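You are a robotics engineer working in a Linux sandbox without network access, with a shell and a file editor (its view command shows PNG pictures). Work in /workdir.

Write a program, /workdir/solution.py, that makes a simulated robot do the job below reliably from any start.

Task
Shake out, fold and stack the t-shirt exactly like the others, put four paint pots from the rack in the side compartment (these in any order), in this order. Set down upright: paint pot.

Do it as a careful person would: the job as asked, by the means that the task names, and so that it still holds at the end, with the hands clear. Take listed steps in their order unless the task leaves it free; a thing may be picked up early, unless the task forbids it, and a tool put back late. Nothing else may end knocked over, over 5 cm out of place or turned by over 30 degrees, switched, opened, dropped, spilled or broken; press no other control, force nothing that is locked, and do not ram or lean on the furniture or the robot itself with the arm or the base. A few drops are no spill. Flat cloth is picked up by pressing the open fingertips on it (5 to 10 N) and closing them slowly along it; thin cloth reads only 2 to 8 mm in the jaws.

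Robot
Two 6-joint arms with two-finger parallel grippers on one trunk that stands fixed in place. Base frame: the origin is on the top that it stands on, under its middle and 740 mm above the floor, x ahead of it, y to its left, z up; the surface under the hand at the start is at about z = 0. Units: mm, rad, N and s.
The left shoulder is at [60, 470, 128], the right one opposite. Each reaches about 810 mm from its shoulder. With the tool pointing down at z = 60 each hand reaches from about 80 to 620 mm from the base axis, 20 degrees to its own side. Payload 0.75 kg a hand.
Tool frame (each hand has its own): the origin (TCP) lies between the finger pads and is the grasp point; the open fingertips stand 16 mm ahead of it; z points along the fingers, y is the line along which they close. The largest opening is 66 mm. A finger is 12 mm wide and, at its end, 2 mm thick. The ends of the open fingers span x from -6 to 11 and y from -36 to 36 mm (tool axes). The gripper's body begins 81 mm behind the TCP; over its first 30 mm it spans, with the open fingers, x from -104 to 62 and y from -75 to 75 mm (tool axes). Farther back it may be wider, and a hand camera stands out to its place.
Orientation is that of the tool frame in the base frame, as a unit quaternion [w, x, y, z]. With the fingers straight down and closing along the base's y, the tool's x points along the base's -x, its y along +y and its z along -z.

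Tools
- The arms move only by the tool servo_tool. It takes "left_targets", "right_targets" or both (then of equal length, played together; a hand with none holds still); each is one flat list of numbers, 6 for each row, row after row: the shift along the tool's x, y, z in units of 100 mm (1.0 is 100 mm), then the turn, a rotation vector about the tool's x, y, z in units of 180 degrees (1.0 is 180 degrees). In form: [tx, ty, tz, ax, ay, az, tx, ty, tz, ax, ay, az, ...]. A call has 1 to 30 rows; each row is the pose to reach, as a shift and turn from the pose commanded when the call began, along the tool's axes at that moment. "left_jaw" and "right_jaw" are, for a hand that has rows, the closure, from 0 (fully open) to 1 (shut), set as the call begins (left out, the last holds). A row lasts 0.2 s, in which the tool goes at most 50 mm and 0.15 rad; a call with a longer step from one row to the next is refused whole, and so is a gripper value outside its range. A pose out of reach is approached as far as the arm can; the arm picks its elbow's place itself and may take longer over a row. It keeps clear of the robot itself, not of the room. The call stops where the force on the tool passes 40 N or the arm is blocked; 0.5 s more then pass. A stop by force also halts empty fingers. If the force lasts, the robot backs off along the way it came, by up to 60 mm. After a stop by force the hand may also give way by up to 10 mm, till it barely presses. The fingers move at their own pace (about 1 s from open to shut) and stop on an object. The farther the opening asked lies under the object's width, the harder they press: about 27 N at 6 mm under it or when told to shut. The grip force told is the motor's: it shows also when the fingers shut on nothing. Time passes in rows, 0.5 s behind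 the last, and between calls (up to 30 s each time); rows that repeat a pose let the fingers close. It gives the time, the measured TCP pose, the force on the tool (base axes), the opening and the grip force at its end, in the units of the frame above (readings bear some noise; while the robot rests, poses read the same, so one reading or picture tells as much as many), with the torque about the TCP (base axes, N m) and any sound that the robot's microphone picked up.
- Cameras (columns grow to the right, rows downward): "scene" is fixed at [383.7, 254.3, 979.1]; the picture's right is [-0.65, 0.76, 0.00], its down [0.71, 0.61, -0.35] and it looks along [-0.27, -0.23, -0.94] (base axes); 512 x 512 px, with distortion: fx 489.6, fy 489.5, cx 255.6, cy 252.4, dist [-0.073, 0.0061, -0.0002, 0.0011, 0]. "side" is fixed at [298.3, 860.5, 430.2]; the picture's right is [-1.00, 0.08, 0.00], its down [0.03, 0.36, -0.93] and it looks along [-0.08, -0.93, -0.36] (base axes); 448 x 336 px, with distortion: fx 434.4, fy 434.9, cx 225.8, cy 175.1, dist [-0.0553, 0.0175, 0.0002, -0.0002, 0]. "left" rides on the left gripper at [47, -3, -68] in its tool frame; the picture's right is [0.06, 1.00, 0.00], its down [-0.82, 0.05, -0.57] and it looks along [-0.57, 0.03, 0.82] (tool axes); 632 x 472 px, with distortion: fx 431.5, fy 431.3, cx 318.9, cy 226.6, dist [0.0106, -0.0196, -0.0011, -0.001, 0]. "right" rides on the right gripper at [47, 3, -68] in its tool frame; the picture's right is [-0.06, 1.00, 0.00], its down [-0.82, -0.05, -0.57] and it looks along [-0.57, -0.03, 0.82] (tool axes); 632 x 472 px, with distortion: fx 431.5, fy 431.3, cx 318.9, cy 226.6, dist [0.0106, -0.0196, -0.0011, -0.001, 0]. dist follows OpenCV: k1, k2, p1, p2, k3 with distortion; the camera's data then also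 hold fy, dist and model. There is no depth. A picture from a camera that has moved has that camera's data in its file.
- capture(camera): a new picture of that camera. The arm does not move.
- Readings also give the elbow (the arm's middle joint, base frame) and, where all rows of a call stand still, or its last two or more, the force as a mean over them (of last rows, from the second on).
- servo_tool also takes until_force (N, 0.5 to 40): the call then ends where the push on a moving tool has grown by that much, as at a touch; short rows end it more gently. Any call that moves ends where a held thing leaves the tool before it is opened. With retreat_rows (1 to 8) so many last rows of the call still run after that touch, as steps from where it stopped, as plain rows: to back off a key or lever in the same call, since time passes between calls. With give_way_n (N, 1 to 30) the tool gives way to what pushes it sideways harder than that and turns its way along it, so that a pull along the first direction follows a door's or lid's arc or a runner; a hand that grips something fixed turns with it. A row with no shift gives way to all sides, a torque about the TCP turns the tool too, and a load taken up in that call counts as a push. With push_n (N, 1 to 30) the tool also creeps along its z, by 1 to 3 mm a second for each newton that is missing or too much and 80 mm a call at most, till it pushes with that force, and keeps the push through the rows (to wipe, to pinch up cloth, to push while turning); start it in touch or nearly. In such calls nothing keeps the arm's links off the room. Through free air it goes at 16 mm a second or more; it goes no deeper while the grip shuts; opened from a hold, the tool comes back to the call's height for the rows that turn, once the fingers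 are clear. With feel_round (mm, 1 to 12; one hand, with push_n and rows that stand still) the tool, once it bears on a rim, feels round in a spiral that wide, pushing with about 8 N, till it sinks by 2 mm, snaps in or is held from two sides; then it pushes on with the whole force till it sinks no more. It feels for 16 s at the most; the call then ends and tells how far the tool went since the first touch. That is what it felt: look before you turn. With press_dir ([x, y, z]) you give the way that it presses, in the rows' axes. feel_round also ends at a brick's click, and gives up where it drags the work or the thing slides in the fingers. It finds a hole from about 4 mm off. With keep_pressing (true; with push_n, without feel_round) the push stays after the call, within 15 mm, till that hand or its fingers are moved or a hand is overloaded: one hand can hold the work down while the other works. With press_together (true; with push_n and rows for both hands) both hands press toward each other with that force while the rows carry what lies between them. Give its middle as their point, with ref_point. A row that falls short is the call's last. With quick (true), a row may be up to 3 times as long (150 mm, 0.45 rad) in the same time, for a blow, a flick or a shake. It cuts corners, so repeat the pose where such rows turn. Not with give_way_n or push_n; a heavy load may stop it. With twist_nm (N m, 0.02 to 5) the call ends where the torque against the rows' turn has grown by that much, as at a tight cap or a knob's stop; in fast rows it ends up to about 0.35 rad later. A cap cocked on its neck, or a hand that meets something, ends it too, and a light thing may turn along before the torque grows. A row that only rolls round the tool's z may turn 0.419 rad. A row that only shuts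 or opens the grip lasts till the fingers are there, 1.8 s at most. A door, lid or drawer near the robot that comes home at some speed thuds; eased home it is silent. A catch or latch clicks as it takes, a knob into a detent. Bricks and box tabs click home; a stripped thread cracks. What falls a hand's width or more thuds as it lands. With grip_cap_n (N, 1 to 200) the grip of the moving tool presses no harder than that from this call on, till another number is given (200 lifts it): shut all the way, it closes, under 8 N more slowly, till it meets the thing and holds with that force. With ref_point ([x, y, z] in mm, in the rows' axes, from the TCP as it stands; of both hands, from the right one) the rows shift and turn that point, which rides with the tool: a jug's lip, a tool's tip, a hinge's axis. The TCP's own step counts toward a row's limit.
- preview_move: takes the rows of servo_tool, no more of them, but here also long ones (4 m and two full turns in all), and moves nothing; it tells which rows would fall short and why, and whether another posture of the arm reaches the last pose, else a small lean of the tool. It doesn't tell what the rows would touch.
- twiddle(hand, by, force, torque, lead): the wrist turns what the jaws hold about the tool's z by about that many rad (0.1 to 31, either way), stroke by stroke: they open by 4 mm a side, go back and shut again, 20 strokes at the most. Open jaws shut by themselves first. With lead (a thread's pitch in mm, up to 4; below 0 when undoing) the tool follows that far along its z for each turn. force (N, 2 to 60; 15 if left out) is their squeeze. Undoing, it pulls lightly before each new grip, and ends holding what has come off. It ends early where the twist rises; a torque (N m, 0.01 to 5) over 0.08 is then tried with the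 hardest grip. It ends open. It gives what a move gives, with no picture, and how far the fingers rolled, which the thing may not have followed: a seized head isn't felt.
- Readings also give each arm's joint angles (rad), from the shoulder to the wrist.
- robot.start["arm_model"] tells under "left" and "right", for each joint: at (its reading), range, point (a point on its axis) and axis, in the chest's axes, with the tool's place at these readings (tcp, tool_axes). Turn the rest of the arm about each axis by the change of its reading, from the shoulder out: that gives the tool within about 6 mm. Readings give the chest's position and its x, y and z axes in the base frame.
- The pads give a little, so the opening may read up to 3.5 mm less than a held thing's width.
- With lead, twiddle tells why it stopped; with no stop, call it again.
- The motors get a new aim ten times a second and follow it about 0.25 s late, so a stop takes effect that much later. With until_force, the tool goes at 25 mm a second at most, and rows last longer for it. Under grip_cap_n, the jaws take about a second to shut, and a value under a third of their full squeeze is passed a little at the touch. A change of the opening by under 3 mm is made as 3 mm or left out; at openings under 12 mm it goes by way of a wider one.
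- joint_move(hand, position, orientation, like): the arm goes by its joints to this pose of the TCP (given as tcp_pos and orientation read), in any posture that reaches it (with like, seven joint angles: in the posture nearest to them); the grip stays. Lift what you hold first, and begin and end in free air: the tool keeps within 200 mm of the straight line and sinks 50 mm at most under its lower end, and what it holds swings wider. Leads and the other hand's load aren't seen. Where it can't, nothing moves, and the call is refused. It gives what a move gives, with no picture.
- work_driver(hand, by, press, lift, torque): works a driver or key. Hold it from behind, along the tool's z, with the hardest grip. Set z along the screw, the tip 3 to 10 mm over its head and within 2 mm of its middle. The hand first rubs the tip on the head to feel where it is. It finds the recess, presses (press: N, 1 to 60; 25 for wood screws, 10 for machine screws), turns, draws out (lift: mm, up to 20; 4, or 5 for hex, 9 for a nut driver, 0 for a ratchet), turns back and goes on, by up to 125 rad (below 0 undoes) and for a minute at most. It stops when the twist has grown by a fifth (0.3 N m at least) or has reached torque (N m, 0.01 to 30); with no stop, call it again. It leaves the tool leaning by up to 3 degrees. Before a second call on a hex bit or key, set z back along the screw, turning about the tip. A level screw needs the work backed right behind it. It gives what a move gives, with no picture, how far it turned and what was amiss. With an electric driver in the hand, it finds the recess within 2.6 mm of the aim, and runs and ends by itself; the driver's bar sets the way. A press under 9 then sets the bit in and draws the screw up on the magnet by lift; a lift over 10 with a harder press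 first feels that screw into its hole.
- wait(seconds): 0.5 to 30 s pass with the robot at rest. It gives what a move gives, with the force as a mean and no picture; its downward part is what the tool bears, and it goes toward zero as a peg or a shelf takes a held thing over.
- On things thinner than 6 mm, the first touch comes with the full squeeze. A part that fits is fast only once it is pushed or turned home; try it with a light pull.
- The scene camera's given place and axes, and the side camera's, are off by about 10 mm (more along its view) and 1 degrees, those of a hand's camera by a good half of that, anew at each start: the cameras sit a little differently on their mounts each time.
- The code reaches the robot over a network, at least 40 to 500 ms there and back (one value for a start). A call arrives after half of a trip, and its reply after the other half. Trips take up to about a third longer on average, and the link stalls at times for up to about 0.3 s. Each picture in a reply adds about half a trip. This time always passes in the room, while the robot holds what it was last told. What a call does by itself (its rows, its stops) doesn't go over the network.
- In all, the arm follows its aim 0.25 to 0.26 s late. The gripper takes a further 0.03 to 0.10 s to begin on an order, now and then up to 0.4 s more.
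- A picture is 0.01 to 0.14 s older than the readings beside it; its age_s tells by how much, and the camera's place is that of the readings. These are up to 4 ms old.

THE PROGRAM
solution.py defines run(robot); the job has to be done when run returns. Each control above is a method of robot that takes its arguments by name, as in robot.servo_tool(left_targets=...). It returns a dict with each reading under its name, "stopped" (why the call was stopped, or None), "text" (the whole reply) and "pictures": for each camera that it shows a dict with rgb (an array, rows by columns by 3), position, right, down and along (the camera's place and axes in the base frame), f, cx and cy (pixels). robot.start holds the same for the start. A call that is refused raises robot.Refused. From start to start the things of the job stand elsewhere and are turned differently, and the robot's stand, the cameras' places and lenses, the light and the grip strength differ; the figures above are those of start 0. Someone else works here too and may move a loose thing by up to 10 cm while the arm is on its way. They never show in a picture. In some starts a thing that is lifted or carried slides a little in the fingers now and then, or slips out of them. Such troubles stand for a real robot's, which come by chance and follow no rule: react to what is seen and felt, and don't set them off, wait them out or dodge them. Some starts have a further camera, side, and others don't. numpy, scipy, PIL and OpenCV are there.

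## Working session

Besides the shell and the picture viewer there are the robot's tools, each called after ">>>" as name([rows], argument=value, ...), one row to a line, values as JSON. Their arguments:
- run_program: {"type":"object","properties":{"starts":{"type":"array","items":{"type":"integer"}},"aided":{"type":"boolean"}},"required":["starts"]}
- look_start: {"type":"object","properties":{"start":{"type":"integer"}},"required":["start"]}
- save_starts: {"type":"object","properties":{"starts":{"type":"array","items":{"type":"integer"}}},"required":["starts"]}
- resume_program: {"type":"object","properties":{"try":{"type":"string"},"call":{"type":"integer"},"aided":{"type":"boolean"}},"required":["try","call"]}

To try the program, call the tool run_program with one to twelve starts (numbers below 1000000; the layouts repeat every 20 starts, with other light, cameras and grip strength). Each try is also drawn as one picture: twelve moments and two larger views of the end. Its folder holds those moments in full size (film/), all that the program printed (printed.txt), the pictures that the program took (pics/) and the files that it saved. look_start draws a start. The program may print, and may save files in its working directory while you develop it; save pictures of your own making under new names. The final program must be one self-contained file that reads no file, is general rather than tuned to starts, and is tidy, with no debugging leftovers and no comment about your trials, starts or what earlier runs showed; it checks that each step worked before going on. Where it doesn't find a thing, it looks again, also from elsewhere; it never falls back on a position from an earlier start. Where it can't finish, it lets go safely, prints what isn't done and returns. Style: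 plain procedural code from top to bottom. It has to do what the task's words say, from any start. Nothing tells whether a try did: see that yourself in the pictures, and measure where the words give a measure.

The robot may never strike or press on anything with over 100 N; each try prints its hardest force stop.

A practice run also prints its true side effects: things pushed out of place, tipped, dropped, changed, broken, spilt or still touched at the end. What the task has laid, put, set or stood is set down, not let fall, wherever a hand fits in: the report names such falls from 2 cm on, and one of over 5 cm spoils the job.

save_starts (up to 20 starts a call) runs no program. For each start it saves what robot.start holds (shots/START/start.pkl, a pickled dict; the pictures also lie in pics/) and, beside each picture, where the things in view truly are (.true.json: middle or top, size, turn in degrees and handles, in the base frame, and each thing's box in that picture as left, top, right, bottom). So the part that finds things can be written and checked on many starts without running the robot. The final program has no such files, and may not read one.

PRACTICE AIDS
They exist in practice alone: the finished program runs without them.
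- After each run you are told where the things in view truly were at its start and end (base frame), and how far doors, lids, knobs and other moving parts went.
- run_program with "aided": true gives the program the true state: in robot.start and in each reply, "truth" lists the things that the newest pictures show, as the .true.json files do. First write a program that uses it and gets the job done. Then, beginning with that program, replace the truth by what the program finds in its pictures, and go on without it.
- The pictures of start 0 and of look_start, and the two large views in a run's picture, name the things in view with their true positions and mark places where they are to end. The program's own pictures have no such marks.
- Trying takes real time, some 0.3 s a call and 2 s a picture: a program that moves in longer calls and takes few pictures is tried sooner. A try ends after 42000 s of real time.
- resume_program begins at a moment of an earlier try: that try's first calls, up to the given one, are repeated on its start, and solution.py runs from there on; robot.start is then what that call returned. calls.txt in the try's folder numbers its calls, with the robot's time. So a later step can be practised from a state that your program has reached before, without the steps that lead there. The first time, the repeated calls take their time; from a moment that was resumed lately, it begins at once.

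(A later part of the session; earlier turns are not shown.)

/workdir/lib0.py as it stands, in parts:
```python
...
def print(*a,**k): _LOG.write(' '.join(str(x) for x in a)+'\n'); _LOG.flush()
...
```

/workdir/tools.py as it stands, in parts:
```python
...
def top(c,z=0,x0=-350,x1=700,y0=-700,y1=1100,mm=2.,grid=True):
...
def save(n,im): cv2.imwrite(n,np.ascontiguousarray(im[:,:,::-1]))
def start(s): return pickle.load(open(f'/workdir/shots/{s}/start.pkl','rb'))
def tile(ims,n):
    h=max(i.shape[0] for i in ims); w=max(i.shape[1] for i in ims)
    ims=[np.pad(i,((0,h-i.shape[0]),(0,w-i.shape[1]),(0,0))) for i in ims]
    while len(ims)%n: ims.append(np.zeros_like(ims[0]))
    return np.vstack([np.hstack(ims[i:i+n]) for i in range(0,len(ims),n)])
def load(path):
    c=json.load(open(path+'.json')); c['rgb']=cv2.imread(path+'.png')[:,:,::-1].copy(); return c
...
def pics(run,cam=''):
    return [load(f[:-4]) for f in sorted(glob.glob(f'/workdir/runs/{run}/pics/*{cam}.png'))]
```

>>> run_program(starts=[3,8,15,0,4,12], aided=true)

```text
start 3: the program crashed; ended at 17 s after 11 calls; force stops 0; side effects: none; picture: runs/004_start3/film.png
truly, at the start (base frame, mm): teal t-shirt middle [314.0, 343.0, 30.0], its own corners (two of the hem, then the upper outer ends) [[260.0, 403.0, 2.0], [290.0, 325.0, 5.0], [258.0, 278.0, 1.0], [316.0, 448.0, 1.0]], the middle of its top edge [383.0, 269.0, 9.0], 18% lying open; paint pot middle [150.0, -123.0, 30.0], turned 88.0 degrees; side compartment top [370.0, -28.0, 4.0], turned 91.0 degrees; paint pot middle [152.0, -63.0, 30.0], turned 88.0 degrees; paint pot middle [147.0, -182.0, 30.0], turned 88.0 degrees; paint pot middle [155.0, -3.0, 30.0], turned 88.0 degrees; folded t-shirt middle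 [378.0, -200.0, 35.0], turned 92.0 degrees; gift box middle [373.0, -153.0, 15.0], turned 91.0 degrees; rack middle [151.0, -93.0, 5.0], turned 88.0 degrees; folded t-shirt middle [370.0, -203.0, 14.0], turned 90.0 degrees
truly, at the end (base frame, mm): teal t-shirt middle [314.0, 343.0, 30.0], its own corners (two of the hem, then the upper outer ends) [[260.0, 403.0, 2.0], [290.0, 325.0, 5.0], [258.0, 278.0, 1.0], [316.0, 448.0, 1.0]], the middle of its top edge [383.0, 269.0, 9.0], 18% lying open; paint pot middle [150.0, -123.0, 30.0], turned 88.0 degrees; side compartment top [370.0, -28.0, 4.0], turned 91.0 degrees; paint pot middle [152.0, -63.0, 30.0], turned 88.0 degrees; paint pot middle [147.0, -182.0, 30.0], turned 88.0 degrees; paint pot middle [155.0, -3.0, 30.0], turned 88.0 degrees; rack middle [151.0, -93.0, 5.0], turned 88.0 degrees; gift box middle [373.0, -153.0, 15.0], turned 91.0 degrees; folded t-shirt middle [378.0, -200.0, 35.0], turned 92.0 degrees; folded t-shirt middle [370.0, -203.0, 14.0], turned 90.0 degrees; aluminium riser middle [310.0, -73.0, -273.0], turned 90.0 degrees; aluminium riser middle [310.0, 233.0, -273.0], turned 90.0 degrees; left riser rack middle [185.0, -100.0, -303.0], turned 90.0 degrees; teal label tab middle [313.0, -127.0, -290.0], turned 180.0 degrees
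Traceback (most recent call last):
  File "solution.py", line 13, in run
    move(left=look('left',at,frm)); cap('left')
                                    ~~~^^^^^^^^
  File "/workdir/lib0.py", line 58, in cap
    if 'teal' in x['name']: print('   TRUE',np.int32(x['own_corners']).tolist(),x['neck'],x['lies_open'],x['top_z'])
                                                     ~^^^^^^^^^^^^^^^
KeyError: 'own_corners'

start 8: the program ran to its end; ended at 50 s after 26 calls; force stops 0; side effects: none; picture: runs/004_start8/film.png
truly, at the start (base frame, mm): teal t-shirt middle [314.0, 337.0, 30.0], its own corners (two of the hem, then the upper outer ends) [[234.0, 328.0, 2.0], [314.0, 307.0, 5.0], [334.0, 253.0, 1.0], [230.0, 400.0, 1.0]], the middle of its top edge [414.0, 350.0, 9.0], 17% lying open; paint pot middle [137.0, -183.0, 30.0], turned 83.0 degrees; side compartment top [370.0, -28.0, 4.0], turned 89.0 degrees; paint pot middle [144.0, -124.0, 30.0], turned 83.0 degrees; paint pot middle [151.0, -64.0, 30.0], turned 83.0 degrees; paint pot middle [158.0, -4.0, 30.0], turned 83.0 degrees; folded t-shirt middle [370.0, -200.0, 35.0], turned 89.0 degrees; gift box middle [367.0, -154.0, 15.0], turned 89.0 degrees; folded t-shirt middle [364.0, -201.0, 14.0], turned 88.0 degrees; rack middle [147.0, -94.0, 5.0], turned 83.0 degrees
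truly, at the end (base frame, mm): teal t-shirt middle [256.0, 267.0, 9.0], its own corners (two of the hem, then the upper outer ends) [[434.0, 388.0, 2.0], [377.0, 66.0, 2.0], [191.0, 79.0, 12.0], [199.0, 489.0, 5.0]], the middle of its top edge [329.0, 283.0, 6.0], 48% lying open; paint pot middle [137.0, -183.0, 30.0], turned 83.0 degrees; side compartment top [370.0, -28.0, 4.0], turned 89.0 degrees; paint pot middle [144.0, -124.0, 30.0], turned 83.0 degrees; paint pot middle [151.0, -64.0, 30.0], turned 83.0 degrees; paint pot middle [158.0, -4.0, 30.0], turned 83.0 degrees; folded t-shirt middle [370.0, -200.0, 35.0], turned 89.0 degrees; rack middle [147.0, -94.0, 5.0], turned 83.0 degrees; folded t-shirt middle [364.0, -201.0, 14.0], turned 88.0 degrees; gift box middle [367.0, -154.0, 15.0], turned 89.0 degrees

start 15: the program ran to its end; ended at 53 s after 26 calls; force stops 0; side effects: tee is still touched; picture: runs/004_start15/film.png
truly, at the start (base frame, mm): teal t-shirt middle [327.0, 339.0, 30.0], its own corners (two of the hem, then the upper outer ends) [[396.0, 297.0, 2.0], [345.0, 363.0, 5.0], [361.0, 418.0, 1.0], [355.0, 238.0, 1.0]], the middle of its top edge [239.0, 389.0, 9.0], 17% lying open; paint pot middle [143.0, -188.0, 30.0], turned 84.0 degrees; side compartment top [367.0, -26.0, 4.0], turned 90.0 degrees; paint pot middle [156.0, -69.0, 30.0], turned 84.0 degrees; paint pot middle [163.0, -9.0, 30.0], turned 84.0 degrees; paint pot middle [150.0, -129.0, 30.0], turned 84.0 degrees; folded t-shirt middle [371.0, -198.0, 35.0], turned 91.0 degrees; gift box middle [368.0, -151.0, 15.0], turned 90.0 degrees; folded t-shirt middle [365.0, -200.0, 14.0], turned 90.0 degrees; rack middle [153.0, -99.0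, 5.0], turned 84.0 degrees
truly, at the end (base frame, mm): teal t-shirt middle [260.0, 376.0, 9.0], its own corners (two of the hem, then the upper outer ends) [[497.0, 530.0, 6.0], [371.0, 206.0, 7.0], [200.0, 203.0, 15.0], [224.0, 543.0, 20.0]], the middle of its top edge [148.0, 345.0, 20.0], 60% lying open; paint pot middle [143.0, -188.0, 30.0], turned 84.0 degrees; side compartment top [367.0, -26.0, 4.0], turned 90.0 degrees; paint pot middle [156.0, -69.0, 30.0], turned 84.0 degrees; paint pot middle [163.0, -9.0, 30.0], turned 84.0 degrees; paint pot middle [150.0, -129.0, 30.0], turned 84.0 degrees; folded t-shirt middle [371.0, -198.0, 35.0], turned 91.0 degrees; rack middle [153.0, -99.0, 5.0], turned 84.0 degrees; folded t-shirt middle [365.0, -200.0, 14.0], turned 90.0 degrees; gift box middle [368.0, -151.0, 15.0], turned 90.0 degrees

start 0: the program ran to its end; ended at 48 s after 26 calls; force stops 0; side effects: none; picture: runs/004_start0/film.png
truly, at the start (base frame, mm): teal t-shirt middle [325.0, 336.0, 30.0], its own corners (two of the hem, then the upper outer ends) [[371.0, 270.0, 2.0], [352.0, 351.0, 5.0], [390.0, 394.0, 1.0], [310.0, 232.0, 1.0]], the middle of its top edge [266.0, 418.0, 9.0], 18% lying open; paint pot middle [151.0, -168.0, 30.0], turned 85.0 degrees; side compartment top [376.0, -11.0, 4.0], turned 88.0 degrees; paint pot middle [166.0, 12.0, 30.0], turned 85.0 degrees; paint pot middle [161.0, -48.0, 30.0], turned 85.0 degrees; paint pot middle [156.0, -108.0, 30.0], turned 85.0 degrees; folded t-shirt middle [374.0, -183.0, 35.0], turned 89.0 degrees; gift box middle [372.0, -136.0, 15.0], turned 88.0 degrees; folded t-shirt middle [368.0, -183.0, 14.0], turned 87.0 degrees; rack middle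 [158.0, -78.0, 5.0], turned 85.0 degrees
truly, at the end (base frame, mm): teal t-shirt middle [379.0, 573.0, 20.0], its own corners (two of the hem, then the upper outer ends) [[492.0, 461.0, 4.0], [545.0, 612.0, 8.0], [355.0, 549.0, 1.0], [196.0, 522.0, 24.0]], the middle of its top edge [419.0, 511.0, 4.0], 29% lying open; paint pot middle [151.0, -168.0, 30.0], turned 85.0 degrees; side compartment top [376.0, -11.0, 4.0], turned 88.0 degrees; paint pot middle [166.0, 12.0, 30.0], turned 85.0 degrees; paint pot middle [161.0, -48.0, 30.0], turned 85.0 degrees; paint pot middle [156.0, -108.0, 30.0], turned 85.0 degrees; folded t-shirt middle [374.0, -183.0, 35.0], turned 89.0 degrees; folded t-shirt middle [368.0, -183.0, 14.0], turned 87.0 degrees; rack middle [158.0, -78.0, 5.0], turned 85.0 degrees; gift box middle [372.0, -136.0, 15.0], turned 88.0 degrees

start 4: the program ran to its end; ended at 48 s after 26 calls; force stops 0; side effects: tee is still touched; picture: runs/004_start4/film.png
truly, at the start (base frame, mm): teal t-shirt middle [325.0, 335.0, 30.0], its own corners (two of the hem, then the upper outer ends) [[365.0, 266.0, 2.0], [353.0, 348.0, 5.0], [394.0, 387.0, 1.0], [301.0, 234.0, 1.0]], the middle of its top edge [273.0, 422.0, 9.0], 17% lying open; paint pot middle [136.0, -56.0, 30.0], turned 92.0 degrees; side compartment top [358.0, -6.0, 4.0], turned 96.0 degrees; paint pot middle [138.0, -116.0, 30.0], turned 92.0 degrees; paint pot middle [134.0, 4.0, 30.0], turned 92.0 degrees; paint pot middle [140.0, -176.0, 30.0], turned 92.0 degrees; folded t-shirt middle [379.0, -177.0, 35.0], turned 96.0 degrees; gift box middle [370.0, -131.0, 15.0], turned 96.0 degrees; folded t-shirt middle [369.0, -184.0, 14.0], turned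 95.0 degrees; rack middle [137.0, -86.0, 5.0], turned 92.0 degrees
truly, at the end (base frame, mm): teal t-shirt middle [275.0, 314.0, 9.0], its own corners (two of the hem, then the upper outer ends) [[471.0, 513.0, 4.0], [474.0, 163.0, 2.0], [206.0, 101.0, 17.0], [219.0, 446.0, 40.0]], the middle of its top edge [273.0, 293.0, 2.0], 63% lying open; paint pot middle [136.0, -56.0, 30.0], turned 92.0 degrees; side compartment top [358.0, -6.0, 4.0], turned 96.0 degrees; paint pot middle [138.0, -116.0, 30.0], turned 92.0 degrees; paint pot middle [134.0, 4.0, 30.0], turned 92.0 degrees; paint pot middle [140.0, -176.0, 30.0], turned 92.0 degrees; folded t-shirt middle [379.0, -177.0, 35.0], turned 96.0 degrees; folded t-shirt middle [369.0, -184.0, 14.0], turned 95.0 degrees; rack middle [137.0, -86.0, 5.0], turned 92.0 degrees; gift box middle [370.0, -131.0, 15.0], turned 96.0 degrees

start 12: the program ran to its end; ended at 42 s after 26 calls; force stops 0; side effects: tee is still touched; picture: runs/004_start12/film.png
truly, at the start (base frame, mm): teal t-shirt middle [324.0, 346.0, 30.0], its own corners (two of the hem, then the upper outer ends) [[386.0, 396.0, 2.0], [307.0, 371.0, 5.0], [262.0, 406.0, 1.0], [428.0, 338.0, 1.0]], the middle of its top edge [246.0, 281.0, 9.0], 17% lying open; paint pot middle [158.0, 5.0, 30.0], turned 91.0 degrees; side compartment top [362.0, -4.0, 4.0], turned 94.0 degrees; paint pot middle [160.0, -115.0, 30.0], turned 91.0 degrees; paint pot middle [160.0, -175.0, 30.0], turned 91.0 degrees; paint pot middle [159.0, -55.0, 30.0], turned 91.0 degrees; folded t-shirt middle [379.0, -175.0, 35.0], turned 95.0 degrees; gift box middle [371.0, -129.0, 15.0], turned 94.0 degrees; rack middle [159.0, -85.0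, 5.0], turned 91.0 degrees; folded t-shirt middle [369.0, -181.0, 14.0], turned 94.0 degrees
truly, at the end (base frame, mm): teal t-shirt middle [230.0, 210.0, 16.0], its own corners (two of the hem, then the upper outer ends) [[287.0, 191.0, 1.0], [333.0, 43.0, 11.0], [225.0, 54.0, 15.0], [130.0, 347.0, 33.0]], the middle of its top edge [279.0, 242.0, 2.0], 29% lying open; paint pot middle [158.0, 5.0, 30.0], turned 91.0 degrees; side compartment top [362.0, -4.0, 4.0], turned 94.0 degrees; paint pot middle [160.0, -115.0, 30.0], turned 91.0 degrees; paint pot middle [160.0, -175.0, 30.0], turned 91.0 degrees; paint pot middle [159.0, -55.0, 30.0], turned 91.0 degrees; folded t-shirt middle [379.0, -175.0, 35.0], turned 95.0 degrees; rack middle [159.0, -85.0, 5.0], turned 91.0 degrees; folded t-shirt middle [369.0, -181.0, 14.0], turned 94.0 degrees; gift box middle [371.0, -129.0, 15.0], turned 94.0 degrees
```

```bash
cd /workdir; sed -i "s/if 'teal' in x\['name'\]: print/if 'own_corners' in x: print/; s/if 'teal' in x\['name'\]\]/if 'own_corners' in x]/" lib0.py; python3 -c "
from tools import *
ims=[]
for s in (8,15,0,4,12):
    r=f'004_start{s}'
    sc=pics(r,'scene'); sd=pics(r,'side')
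    ims+=[top(sc[2],x0=50,x1=600,y0=0,y1=700,mm=2),cv2.resize(sd[1]['rgb'],None,fx=.8,fy=.8),cv2.resize(sd[2]['rgb'],None,fx=.8,fy=.8),top(sc[3],x0=50,x1=600,y0=0,y1=700,mm=2)]
save('v/a.png',tile(ims,4))
r='004_start3'
save('v/b.png',tile([p['rgb'] for p in pics(r,'right')[1:]+pics(r,'left')[1:]],3))
"; cut -c1-190 runs/004_start8/log.txt
```

```text
[0.5s] cap scene
   TRUE [[234, 328, 2], [314, 307, 5], [334, 253, 1], [230, 400, 1]] [414.0, 350.0, 9.0] 0.17 88.0
[1.3s] t=2.9 stop=None | l [354 222 233] e=[-0.1  0.1  0.1] F=[-1.6, 1.1, -1.9] w=66.0 | r [ 254 -100  246] e=[ 4.1 -0.4 -3.6] F=[5.4, 8.0, 3.3] w=66.0
[0.9s] t=4.8 stop=None | l [239 391 110] e=[ 2.9 -4.4 -0.1] F=[5.7, -4.6, 2.1] w=40.0 | r [ 252 -100  246] e=[ 2.5  0.2 -3.8] F=[3.9, 7.8, 2.5] w=66.0
[3.4s] t=6.0 stop=None | l [242 392  31] e=[ 5.5 -3.6  3. ] F=[-0.2, -0.9, 2.9] w=40.0 | r [ 252 -100  246] e=[ 2.4  0.1 -3.8] F=[3.4, 6.5, 2.5] w=66.0
[13.9s] t=7.9 stop=None | l [243 391  20] e=[ 6.8 -3.8 -7.8] F=[-0.5, -1.8, 11.3] w=39.8 | r [ 252 -100  246] e=[ 2.3  0.  -3.8] F=[2.5, 5.6, 1.7] w=66.0
[54.7s] t=14.6 stop=None | l [244 391  20] e=[ 8.1 -3.8 -8.5] F=[-2.0, 0.5, 12.5] w=6.6 | r [ 252 -100  246] e=[ 2.  -0.3 -3.8] F=[3.0, 4.4, 1.5] w=66.0
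[26.5s] t=17.3 stop=None | l [333 202 373] e=[ 3.4  2.2 -7.3] F=[-8.2, 10.3, -11.8] w=6.4 | r [ 252 -100  246] e=[ 1.9 -0.4 -3.6] F=[2.4, 4.5, 1.0] w=66.0
[18.8s] t=19.6 stop=None | l [305 109 509] e=[  5.1  -1.3 -10.9] F=[7.1, -7.9, 13.0] w=6.2 | r [ 252 -100  246] e=[ 1.8 -0.4 -3.6] F=[2.2, 3.4, 1.6] w=66.0
[10.2s] t=20.9 stop=None | l [302 126 421] e=[ 1.9 -4.5 -9.1] F=[6.2, -7.7, 9.8] w=6.2 | r [ 252 -100  246] e=[ 1.7 -0.5 -3.5] F=[2.1, 2.9, 1.0] w=66.0
[35.9s] t=24.5 stop=None | l [305 498  77] e=[ 5.3 -2.4 -3.2] F=[3.2, -1.5, 3.5] w=5.3 | r [ 252 -101  247] e=[ 1.6 -0.6 -3.4] F=[1.6, 2.5, 0.6] w=66.0
[2.4s] cap scene
   TRUE [[301, 363, 2], [260, 150, 1], [285, 139, 1], [305, 513, 57]] [370.0, 299.0, 2.0] 0.28 81.0
[23.1s] t=26.9 stop=None | l [305 498  76] e=[ 4.8 -2.3 -3.5] F=[2.2, -2.1, 3.4] w=5.3 | r [289 148 110] e=[ 3.7 -3.5  0.5] F=[-6.8, -20.6, -2.6] w=40.0
[16.2s] t=28.3 stop=None | l [304 498  76] e=[ 4.5 -2.2 -3.5] F=[1.8, -0.9, 3.4] w=5.3 | r [290 150  35] e=[ 4.7 -0.5  6.7] F=[1.0, 1.6, 4.6] w=40.0
[22.4s] t=30.2 stop=None | l [304 498  76] e=[ 4.3 -2.1 -3.7] F=[1.1, -0.9, 2.0] w=5.3 | r [292 159  20] e=[ 7.3  7.6 -7.6] F=[-6.2, -17.4, 4.7] w=39.8
[53.9s] t=33.5 stop=None | l [304 497  76] e=[ 4.  -2.6 -4.2] F=[1.2, -0.6, 2.4] w=5.3 | r [295 167  20] e=[10.3 15.8 -8.3] F=[-5.0, -15.2, 9.4] w=6.6
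[41.3s] t=36.4 stop=None | l [419 497 412] e=[-0.9 -3.3 -8.1] F=[-7.4, -5.4, -9.8] w=5.3 | r [416  95 383] e=[ -3.9  25.4 -36.6] F=[-1.9, 1.1, -5.2] w=5.9
[2.7s] cap side
   TRUE [[423, 404, 138], [390, 105, 174], [408, 93, 369], [421, 498, 391]] [455.0, 312.0, 266.0] 0.14 426.0
[26.4s] t=38.7 stop=None | l [418 492 410] e=[ -1.8  -8.2 -10.3] F=[-7.1, -8.0, -10.1] w=5.3 | r [415  85 400] e=[ -4.7  15.4 -20.5] F=[-8.5, -10.4, -8.6] w=5.9
[2.2s] cap side
   TRUE [[411, 388, 142], [398, 85, 191], [406, 84, 384], [419, 493, 389]] [447.0, 300.0, 272.0] 0.14 424.0
[17.1s] t=40.5 stop=None | l [518 501 291] e=[ -1.7 -14.4  -9.3] F=[-11.3, -5.8, -7.5] w=5.3 | r [507  93 278] e=[-13.   22.7 -21.5] F=[-11.7, -9.2, -4.6] w=5.9
[33.3s] t=43.6 stop=None | l [208 512  40] e=[ 7.5 -8.3 -5.1] F=[7.2, -6.3, 0.4] w=4.8 | r [203  96  32] e=[  3.   20.7 -13.4] F=[-2.3, -3.4, 0.3] w=5.7
[11.9s] t=45.0 stop=None | l [210 518  40] e=[ 9.9 -1.8 -4.9] F=[8.5, 0.7, -4.9] w=38.1 | r [202  94  30] e=[  2.1  18.6 -15.3] F=[-0.4, 1.3, 3.5] w=39.6
[7.8s] t=46.2 stop=None | l [200 517 141] e=[-0.3 -2.8 -9.1] F=[-1.6, 1.3, -4.4] w=39.8 | r [201  87 113] e=[  1.2  12.4 -36.6] F=[-0.1, 0.5, -5.3] w=39.6
[1.5s] t=49.3 stop=None | l [152 697 286] e=[  1.5  -2.8 -13.7] F=[-2.2, -5.8, -6.4] w=39.8 | r [ 202 -237  280] e=[  1.9  13.  -20.1] F=[3.6, 6.0, 4.0] w=39.6
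[0.8s] cap scene
   TRUE [[434, 388, 2], [377, 66, 2], [191, 79, 12], [199, 489, 5]] [329.0, 283.0, 6.0] 0.48 32.0
[0.4s] cap side
   TRUE [[434, 388, 2], [377, 66, 2], [191, 79, 12], [199, 489, 5]] [329.0, 283.0, 6.0] 0.48 32.0
```

View /workdir/v/a.png

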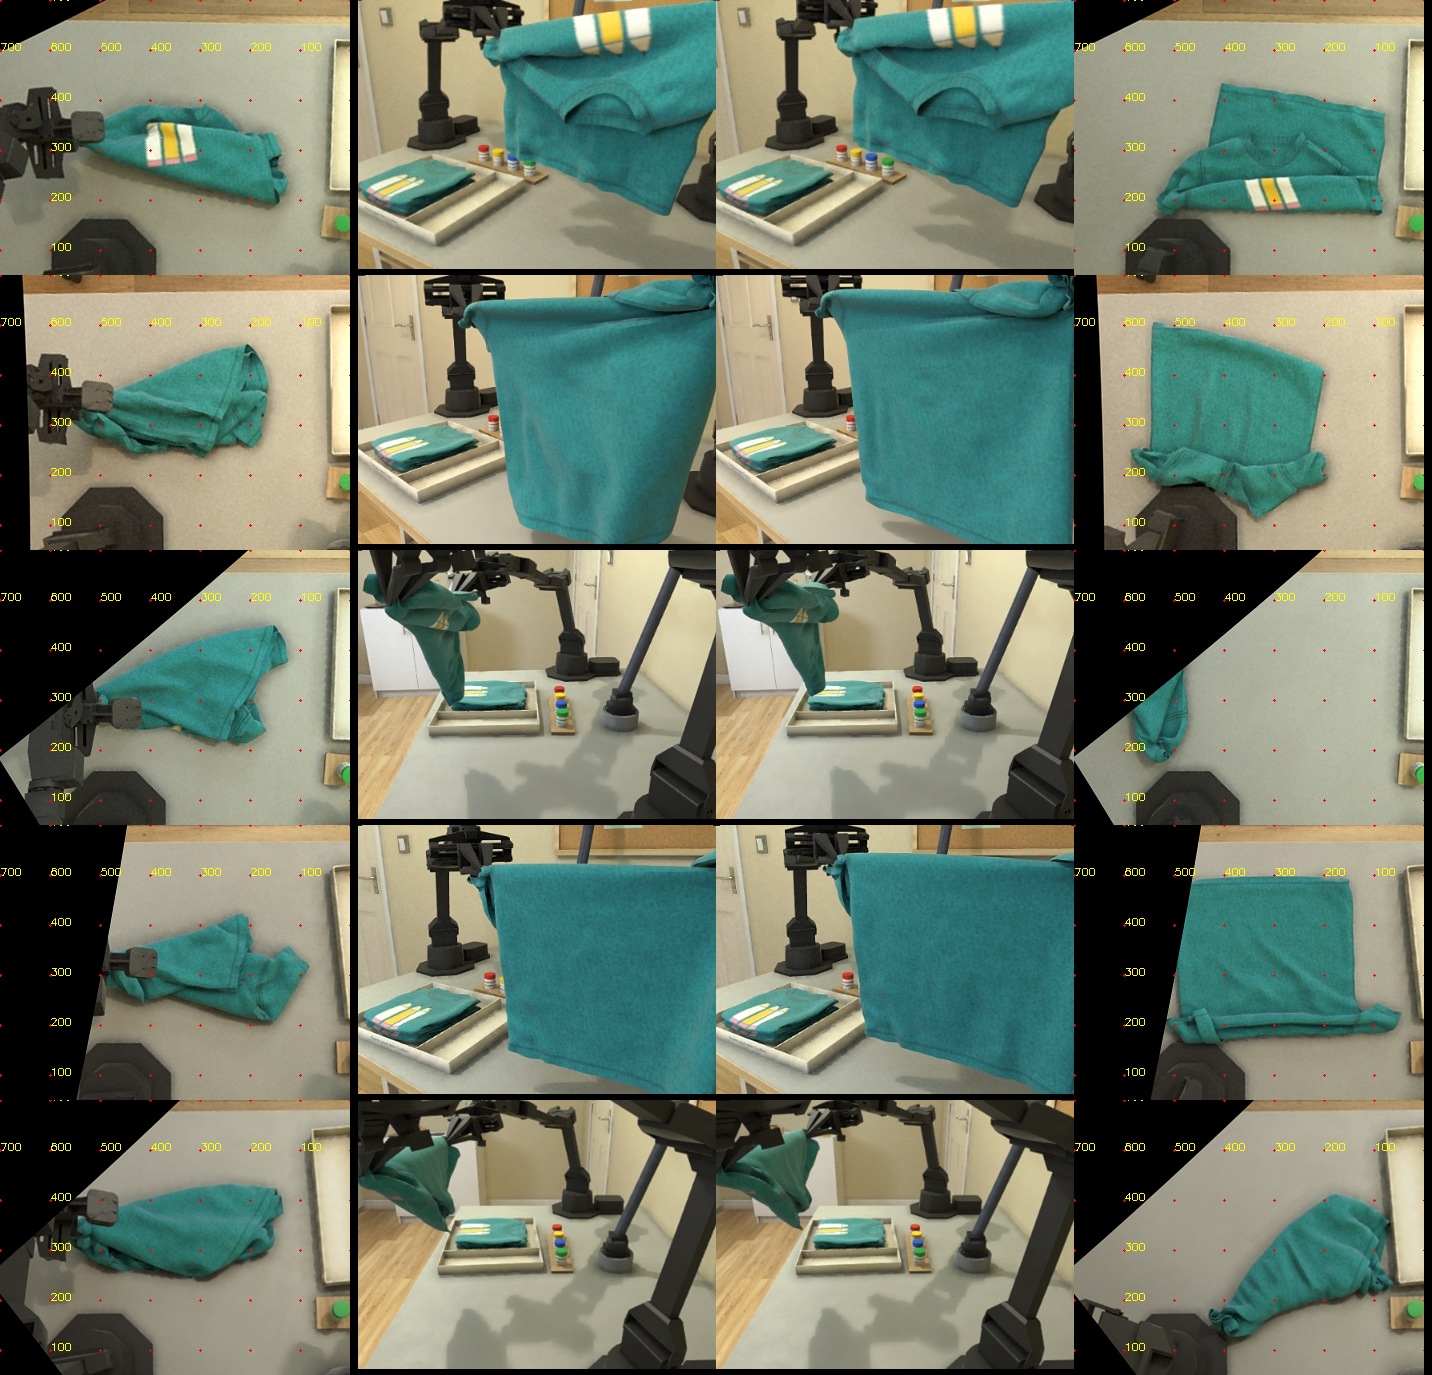

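View /workdir/v/b.png

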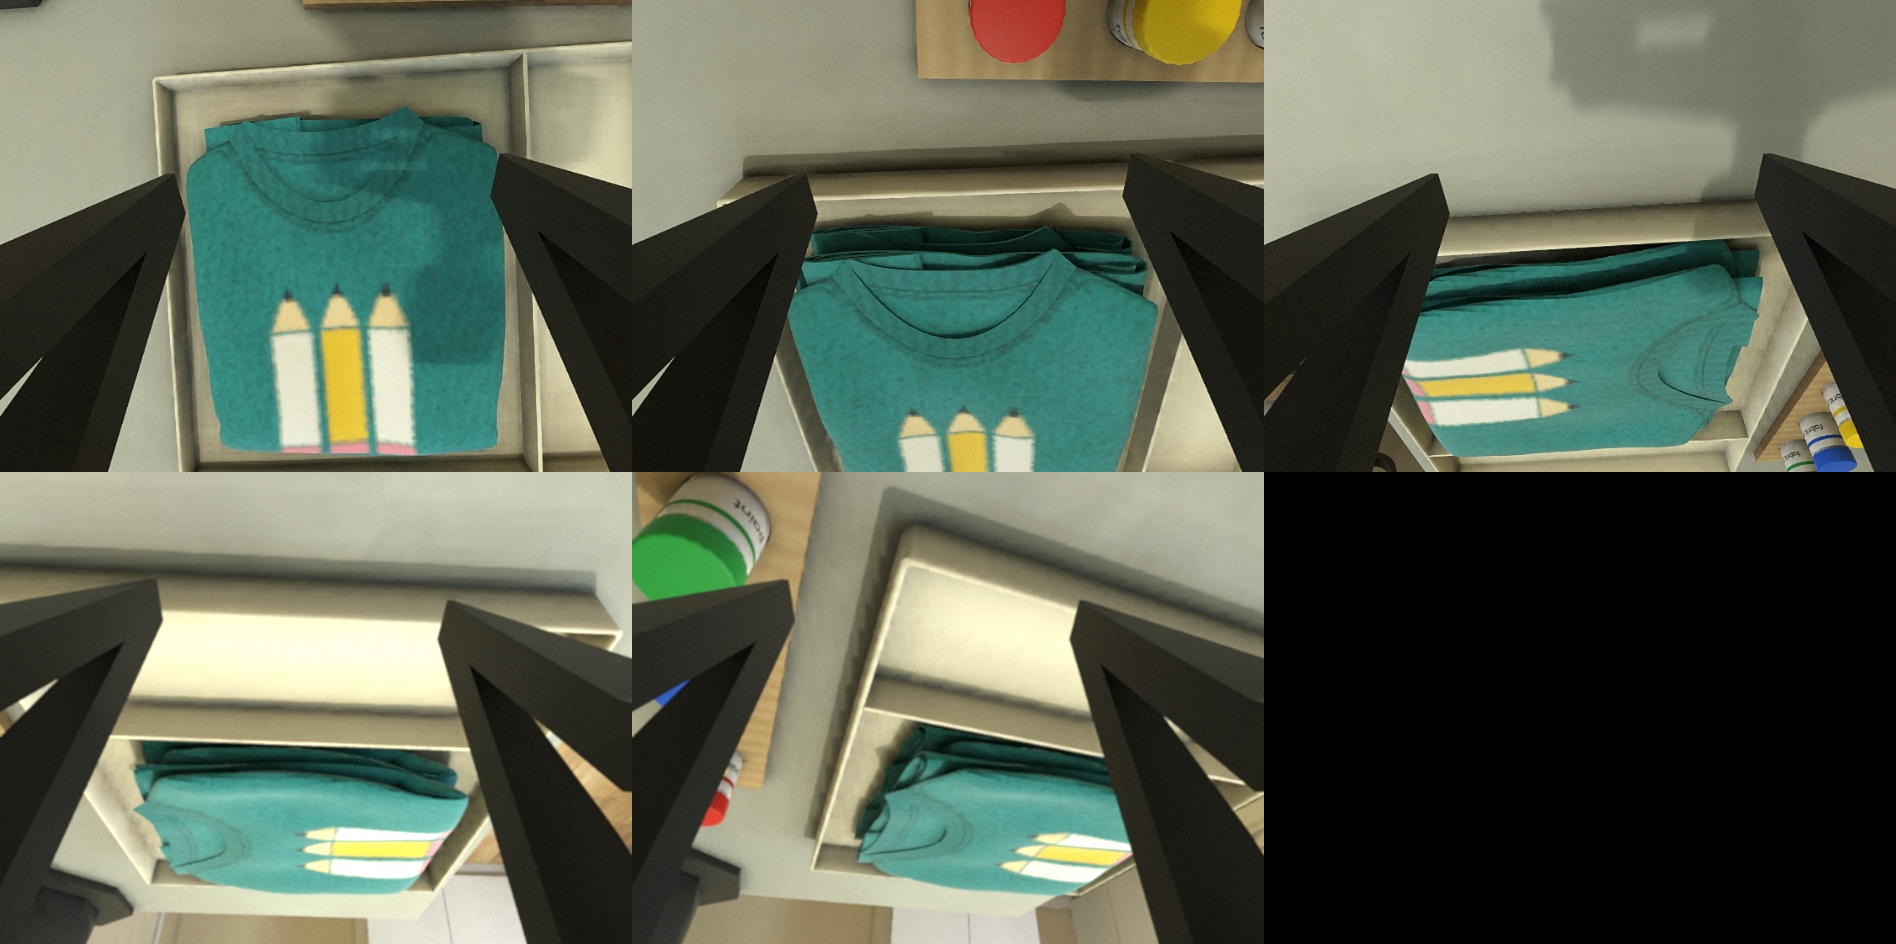

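```bash
cd /workdir; for s in 0 12; do sed -n 12,27p runs/004_start$s/log.txt | sed 's/stop=None//; s/F=\[[^]]*\]//g' | cut -c1-150; echo; done; grep -n -i "row\|reach" runs/003_start0/printed.txt | head -5; grep -i -A8 "stop=[^N]" runs/004_*/log.txt | head -20
```

```text
[1.5s] cap scene
   TRUE [[227, 249, 43], [393, 133, 2], [289, 202, 1], [301, 488, 52]] [294.0, 302.0, 11.0] 0.32 78.0
[28.3s] t=22.7  | l [301 496  73] e=[ 1.1 -3.6 -7. ]  w=5.2 | r [289 213 106] e=[ 0.2 -1.1 -3.5]  w=40.0
[16.0s] t=23.9  | l [301 496  73] e=[ 0.9 -3.5 -7.2]  w=5.2 | r [291 216  34] e=[2.  1.7 6.3]  w=40.0
[24.9s] t=25.7  | l [301 496  73] e=[ 0.7 -3.5 -7.4]  w=5.2 | r [296 229  26] e=[ 6.6 15.  -1.9]  w=40.0
[88.3s] t=31.4  | l [300 497  72] e=[ 0.2 -3.3 -7.9]  w=5.2 | r [296 239  26] e=[ 7.4 25.1 -2.1]  w=8.0
[36.9s] t=34.1  | l [418 485 410] e=[ -2.4 -14.6  -9.7]  w=5.2 | r [404 114 374] e=[-16.   44.  -45.6]  w=6.4
[1.2s] cap side
   TRUE [[364, 177, 381], [438, 134, 132], [417, 112, 314], [432, 474, 405]] [407.0, 231.0, 377.0] 0.17 428.0
[25.7s] t=36.2  | l [419 483 410] e=[ -1.2 -17.4 -10.1]  w=5.2 | r [401 108 394] e=[-19.   38.  -26.2]  w=6.2
[1.4s] cap side
   TRUE [[363, 176, 385], [430, 116, 149], [415, 104, 334], [433, 471, 404]] [406.0, 228.0, 390.0] 0.17 428.0
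[20.3s] t=38.0 stop=stopped in row 3 (right hand): the held thing left the tool; the commanded pose is now the measured one | l [488 514 326] e=[-32. 
clock: 38.0
left_tcp_pos: [488.0, 514.4, 326.3]
left_orientation: [0.273, 0.241, 0.927, -0.086]

[1.7s] cap scene
   TRUE [[254, 262, 4], [367, 128, 2], [317, 136, 5], [286, 491, 45]] [251.0, 337.0, 14.0] 0.29 76.0
[22.0s] t=21.6  | l [302 498  74] e=[ 2.5 -1.5 -6.1]  w=4.7 | r [316 144 111] e=[-1.  -4.4  0.9]  w=40.0
[14.9s] t=22.8  | l [302 498  73] e=[ 2.2 -1.5 -6.6]  w=4.7 | r [318 149  37] e=[0.6 1.4 8.9]  w=40.0
[20.6s] t=24.6  | l [302 498  73] e=[ 1.9 -1.5 -6.7]  w=4.7 | r [321 158  26] e=[ 4.2 10.3 -1.5]  w=40.0
[42.9s] t=27.6  | l [302 498  73] e=[ 1.6 -1.5 -7. ]  w=4.7 | r [321 167  27] e=[ 3.6 18.6 -1.4]  w=4.7
[39.7s] t=30.4  | l [415 498 410] e=[ -5.1  -1.6 -10.3]  w=4.7 | r [418  94 379] e=[ -1.7  24.4 -40.9]  w=4.3
[1.9s] cap side
   TRUE [[394, 249, 255], [471, 73, 261], [430, 98, 348], [410, 470, 401]] [401.0, 306.0, 258.0] 0.19 426.0
[30.5s] t=32.4  | l [422 496 412] e=[ 2.  -3.7 -8.5]  w=4.7 | r [414  85 393] e=[ -5.6  15.1 -27. ]  w=4.0
[1.0s] cap side
   TRUE [[400, 244, 262], [471, 65, 275], [428, 90, 362], [417, 469, 405]] [407.0, 298.0, 268.0] 0.19 428.0
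[18.8s] t=34.0  | l [519 506 287] e=[ -1.3  -8.8 -12.7]  w=4.7 | r [508  93 270] e=[-11.6  23.  -30.2]  w=4.3
[36.8s] t=36.9  | l [207 514  39] e=[ 7.1 -6.5 -5.8]  w=4.3 | r [205  93  33] e=[  5.2  18.3 -11.9]  w=4.0
[13.9s] t=38.1  | l [211 520  41] e=[11.1  0.  -4.4]  w=37.2 | r [204  89  28] e=[  4.4  13.8 -16.5]  w=40.0
[8.3s] t=39.3  | l [200 516 136] e=[  0.5  -3.5 -13.8]  w=39.1 | r [205  84 110] e=[  4.9   9.2 -39.6]  w=40.0

2:left hand would fall short: row 1 (row 1: joint 5 at its end (1 is at the shoulder); short by 397.0 mm and 0.0 rad; no clear posture reaches the last pose from here)
runs/004_start0/log.txt:[20.3s] t=38.0 stop=stopped in row 3 (right hand): the held thing left the tool; the commanded pose is now the measured one | l [488 514 326] e=[-32.   -0.6  26.3] F=[1.9, -0.7, 1.2] w=4.8 | r [494  91 321] e=[-25.7  20.7  21.3] F=[4.4, 7.5, 3.9] w=0.0
runs/004_start0/log.txt-clock: 38.0
runs/004_start0/log.txt-left_tcp_pos: [488.0, 514.4, 326.3]
runs/004_start0/log.txt-left_orientation: [0.273, 0.241, 0.927, -0.086]
runs/004_start0/log.txt-left_contact_force: [1.9, -0.7, 1.2]
runs/004_start0/log.txt-left_moment: [0.08, 0.05, 0.07]
runs/004_start0/log.txt-left_gripper_width: 4.8
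runs/004_start0/log.txt-left_grasp_force: 26.8
runs/004_start0/log.txt-left_joint angles: [-0.297, -0.005, 0.0, 1.358, 0.435, 1.401, -0.794]
```

```bash
cd /workdir
python3 -c "
from tools import *
ims=[]
for s in (0,3,8,15):
    c=start(s)['pictures']['scene']
    ims+=[top(c,z=5,x0=-160,x1=220,y0=300,y1=640,mm=1,grid=False),top(c,z=0,x0=-160,x1=220,y0=-120,y1=120,mm=1,grid=False),top(c,z=5,x0=-160,x1=220,y0=-640,y1=-300,mm=1,grid=False)]
save('v/a.png',np.vstack([np.hstack(ims[:6]),np.hstack(ims[6:])]))
"
```

```text
(no output)
```

View /workdir/v/a.png

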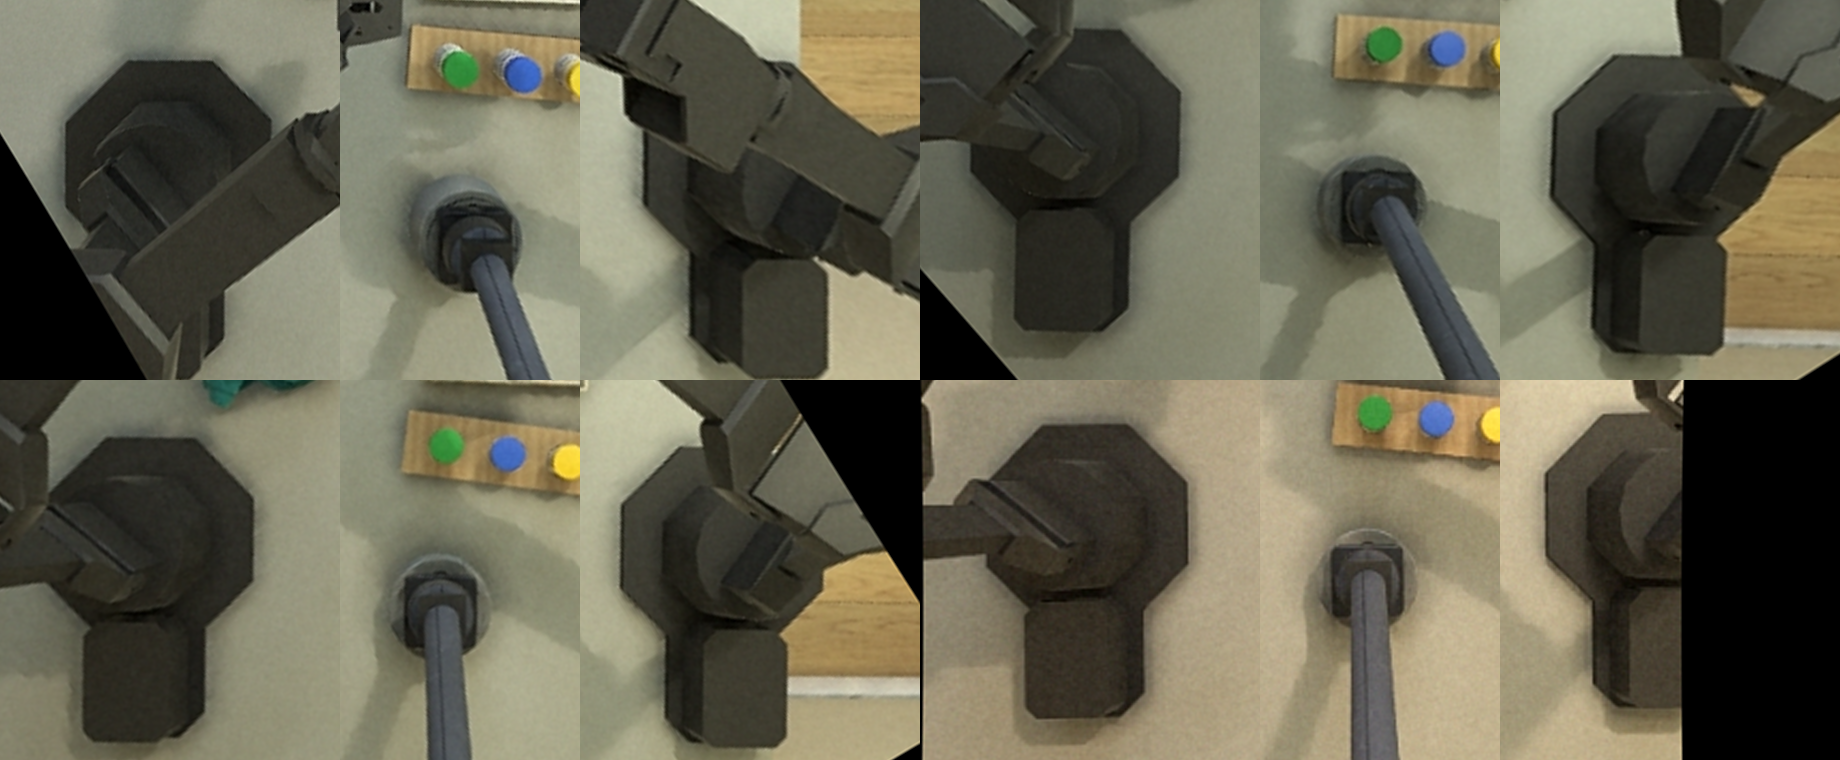

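```bash
cd /workdir; cat > vis.py <<'E'
import numpy as np, cv2
from scipy.spatial.transform import Rotation as Rot
from scipy.optimize import least_squares
from scipy import ndimage
SHOULDER={'left':np.array([60.,470,128]),'right':np.array([60.,-470,128])}
PLATE=102.0; PLATE_Z=8.0

def project(cam, points):
    d = np.asarray(points, float) - cam["position"]
    depth = np.maximum(d @ cam["along"], 1.0)
    x, y = d @ cam["right"] / depth, d @ cam["down"] / depth
    k1, k2, p1, p2, k3 = cam["dist"]
    r2 = np.minimum(x * x + y * y, 1.5)
    gain = 1 + k1 * r2 + k2 * r2 ** 2 + k3 * r2 ** 3
    u = x * gain + 2 * p1 * x * y + p2 * (r2 + 2 * x * x)
    v = y * gain + p1 * (r2 + 2 * y * y) + 2 * p2 * x * y
    return np.stack([cam["f"] * u + cam["cx"], cam["fy"] * v + cam["cy"]], -1)

def unproject(cam, pixels, z):
    pixels = np.asarray(pixels, float)
    matrix = np.array([[cam["f"], 0, cam["cx"]], [0, cam["fy"], cam["cy"]], [0, 0, 1]])
    flat = cv2.undistortPoints(pixels.reshape(-1, 1, 2), matrix, np.asarray(cam["dist"], float))[:, 0]
    rays = flat[:, :1] * cam["right"] + flat[:, 1:] * cam["down"] + cam["along"]
    points = cam["position"] + rays * ((z - cam["position"][2]) / rays[:, 2:])
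    return points.reshape(pixels.shape[:-1] + (3,))

def corrected(cam, fix):
    turn = Rot.from_rotvec(fix[3:]).as_matrix()
    axes = {k: turn @ cam[k] for k in ("right", "down", "along")}
    return {**cam, **axes, "position": cam["position"] + fix[:3]}

def sample(cam, image, points):
    uv = project(cam, points)
    return ndimage.map_coordinates(image, [uv[..., 1], uv[..., 0]], order=1, cval=np.nan)

def calibrate_scene(cam, dbg=False):
    light = np.log(cam["rgb"].astype(float).mean(2) + 10)
    fix = np.zeros(6)
    rim, normal, plate = [], [], []
    for k, shoulder in enumerate(SHOULDER.values()):
        for angle in np.radians([-135, -90, -45, 0, 45, 90, 135]):
            n = np.array([np.cos(angle), np.sin(angle), 0])
            for s in np.linspace(-32, 32, 9):
                rim.append([shoulder[0], shoulder[1], PLATE_Z] + PLATE * n + s * np.array([-n[1], n[0], 0]))
                normal.append(n); plate.append(k)
    rim, normal, plate = np.array(rim), np.array(normal), np.array(plate)
    shifts = np.array([[x, y, 0] for x in range(-56, 57, 2) for y in range(-56, 57, 2)], float)
    at = rim + shifts[:, None]
    step = np.clip(np.nan_to_num(sample(cam, light, at + 3 * normal) - sample(cam, light, at - 3 * normal)), -0.5, 0.5)
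    scores = [step[:, plate == k].sum(1).reshape(57, 57) for k in (0, 1)]
    near = [ndimage.maximum_filter(s, 13) for s in scores]
    guess = rim.copy()
    for k in (0, 1):
        guess[plate == k] += shifts[np.argmax(scores[k] + near[1 - k])]
    reach = np.arange(-7, 7.01, 0.25)
    at = guess[:, None] + reach[:, None] * normal[:, None]
    slope = np.nan_to_num(sample(cam, light, at + 2 * normal[:, None]) - sample(cam, light, at - 2 * normal[:, None]))
    level = np.exp(np.nan_to_num(sample(cam, light, at)))
    good = (slope.max(1) > 0.3)
    rise = np.clip(np.diff(level, axis=1), 0, None) ** 2
    offset = (rise * (reach[1:] - 0.125)).sum(1) / (rise.sum(1) + 1e-9)
    pixels = project(cam, guess + offset[:, None] * normal)[good]
    def misfit(f):
        gap = ((unproject(corrected(cam, f), pixels, PLATE_Z) - rim[good]) * normal[good]).sum(1)
        return np.r_[np.sign(gap)*np.sqrt(np.log1p(gap ** 2)), f[:3] / [8, 8, 14], f[3:] / np.radians(0.8)]
    fix = least_squares(misfit, least_squares(lambda f: np.r_[((unproject(corrected(cam, f), pixels, PLATE_Z) - rim[good]) * normal[good]).sum(1)/2, f[:3] / [8, 8, 14], f[3:] / np.radians(0.8)], fix, x_scale=[10]*3+[.01]*3).x, x_scale=[10]*3+[.01]*3).x
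    gap = ((unproject(corrected(cam, fix), pixels, PLATE_Z) - rim[good]) * normal[good]).sum(1)
    if dbg: print([int((good&(plate==k)).sum()) for k in (0,1)], 'gap med %.2f mad %.2f'%(np.median(gap),np.median(abs(gap))), np.round(fix[:3]), np.round(np.degrees(fix[3:]),1),end=' ')
    return fix

LID_HUES={'red':(2,8),'yellow':(25,6),'blue':(112,10),'green':(62,14)}
def lids(cam):
    hsv=cv2.cvtColor(cam['rgb'],cv2.COLOR_RGB2HSV).astype(int); out={}
    for n,(h,w) in LID_HUES.items():
        m=(abs((hsv[...,0]-h+90)%180-90)<=w)&(hsv[...,1]>(170 if n=='yellow' else 120))&(hsv[...,2]>60)
        m=ndimage.binary_opening(m,iterations=2)
        lab,k=ndimage.label(m)
        for i in range(1,k+1):
            v,u=np.nonzero(lab==i); p=unproject(cam,np.c_[u,v],50.).mean(0)
            if 80<p[0]<200 and -230<p[1]<60 and len(u)>60: out[n]=p
    return out
E
python3 -c "
from vis import *; import tools,json
for s in range(20):
    c=tools.start(s)['pictures']['scene']; print(s,end=' ')
    f=calibrate_scene(c,1); T=np.array([x['centre'] for x in json.load(open(f'shots/{s}/pics/000_scene.true.json'))['things'] if x['name']=='paint pot'])
    def err(c): return np.round(np.median([(p-T[np.argmin(np.linalg.norm(T[:,:2]-p[:2],axis=1))])[:2] for p in lids(c).values()],0),1)
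    print(err(c),'->',err(corrected(c,f)))
"
```

```text
0 [43, 33] gap med 0.45 mad 0.73 [-6. 14.  5.] [-0.8 -0.5  0.3] [-3.5  2.5] -> [-1.3 -0.1]
1 [33, 29] gap med 0.12 mad 0.36 [-4. 11.  1.] [-0.1  0.6 -0.4] [16.3 -8.9] -> [-0.   0.3]
2 [24, 52] gap med 0.44 mad 0.53 [ 1.  2. 14.] [-0.2  0.5 -0.2] [8.3 6.6] -> [ 0.2 -2.2]
3 [27, 49] gap med 0.68 mad 0.87 [  2. -24.   7.] [0.4 0.6 0.6] [11.5 10. ] -> [ 6.  -7.8]
4 [32, 44] gap med 0.15 mad 0.35 [  7.   7. -11.] [ 0.2  0.7 -0.2] [  4.5 -16.8] -> [-0.2 -1.1]
5 [54, 55] gap med 0.72 mad 0.72 [-2. 10.  2.] [-0.6  1.1  0.1] [26.8  5. ] -> [-1.1  1.8]
6 [45, 36] gap med 0.36 mad 0.41 [-4. 25. 12.] [-0.7 -0.5  1.3] [-9.3 -3. ] -> [-2.3  0.5]
7 [42, 25] gap med 0.15 mad 0.48 [-6.  5.  9.] [-1.6 -0.3  0.5] [ 1.1 27.4] -> [-0.2  1.4]
8 [54, 41] gap med 0.55 mad 0.57 [-4. 16. 14.] [-1.9 -0.4  0.7] [-5.1 21.5] -> [0.4 2.4]
9 [40, 23] gap med 0.11 mad 0.26 [-5. 14. -7.] [-0.3  0.5  0.1] [11.9 -8.4] -> [-1.1  1.2]
10 [49, 30] gap med 0.19 mad 0.28 [-1. 18.  6.] [-0.6 -0.3  0. ] [-5.5 -1.4] -> [ 0.4 -0.7]
11 [38, 33] gap med 0.34 mad 0.36 [-7.  9.  4.] [-1.4  0.6  0.1] [22.1 28.7] -> [-0.4  0. ]
12 [40, 49] gap med 0.35 mad 0.37 [ 11. -14.  -4.] [-0.6  1.4 -0.8] [15.  23.5] -> [-0.4 -0.2]
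13 [48, 15] gap med 0.14 mad 0.39 [-4. 17.  4.] [-1.1 -0.8  0.9] [-12.5   8.5] -> [-1.2  2.2]
14 [37, 27] gap med 0.38 mad 0.41 [-2. 12. -3.] [-1.4 -0.   0.1] [ 2.6 12.2] -> [1.1 0.4]
15 [54, 13] gap med -0.52 mad 0.73 [  5. -28. -18.] [1.6 0.8 0.7] [19.5 18.6] -> [ 9.5 21. ]
16 [44, 25] gap med 0.10 mad 0.34 [-9. 26. -8.] [-0.4 -0.7 -0.5] [ -2.8 -23.4] -> [-1.2  1.6]
17 [39, 42] gap med 0.21 mad 0.40 [ 1. 10. -3.] [-0.5 -0.3 -0.9] [-1.2 -5.5] -> [-0.5 -0.2]
18 [33, 51] gap med 0.43 mad 0.59 [ 6.  7. 13.] [ 0.2  1.  -0.6] [20.4 -9.2] -> [ 1.1 -2.9]
19 [28, 38] gap med 0.22 mad 0.30 [-4.  0. -2.] [-0.9 -0.3  1.1] [-13.3  22.2] -> [-1.  -1.5]
```

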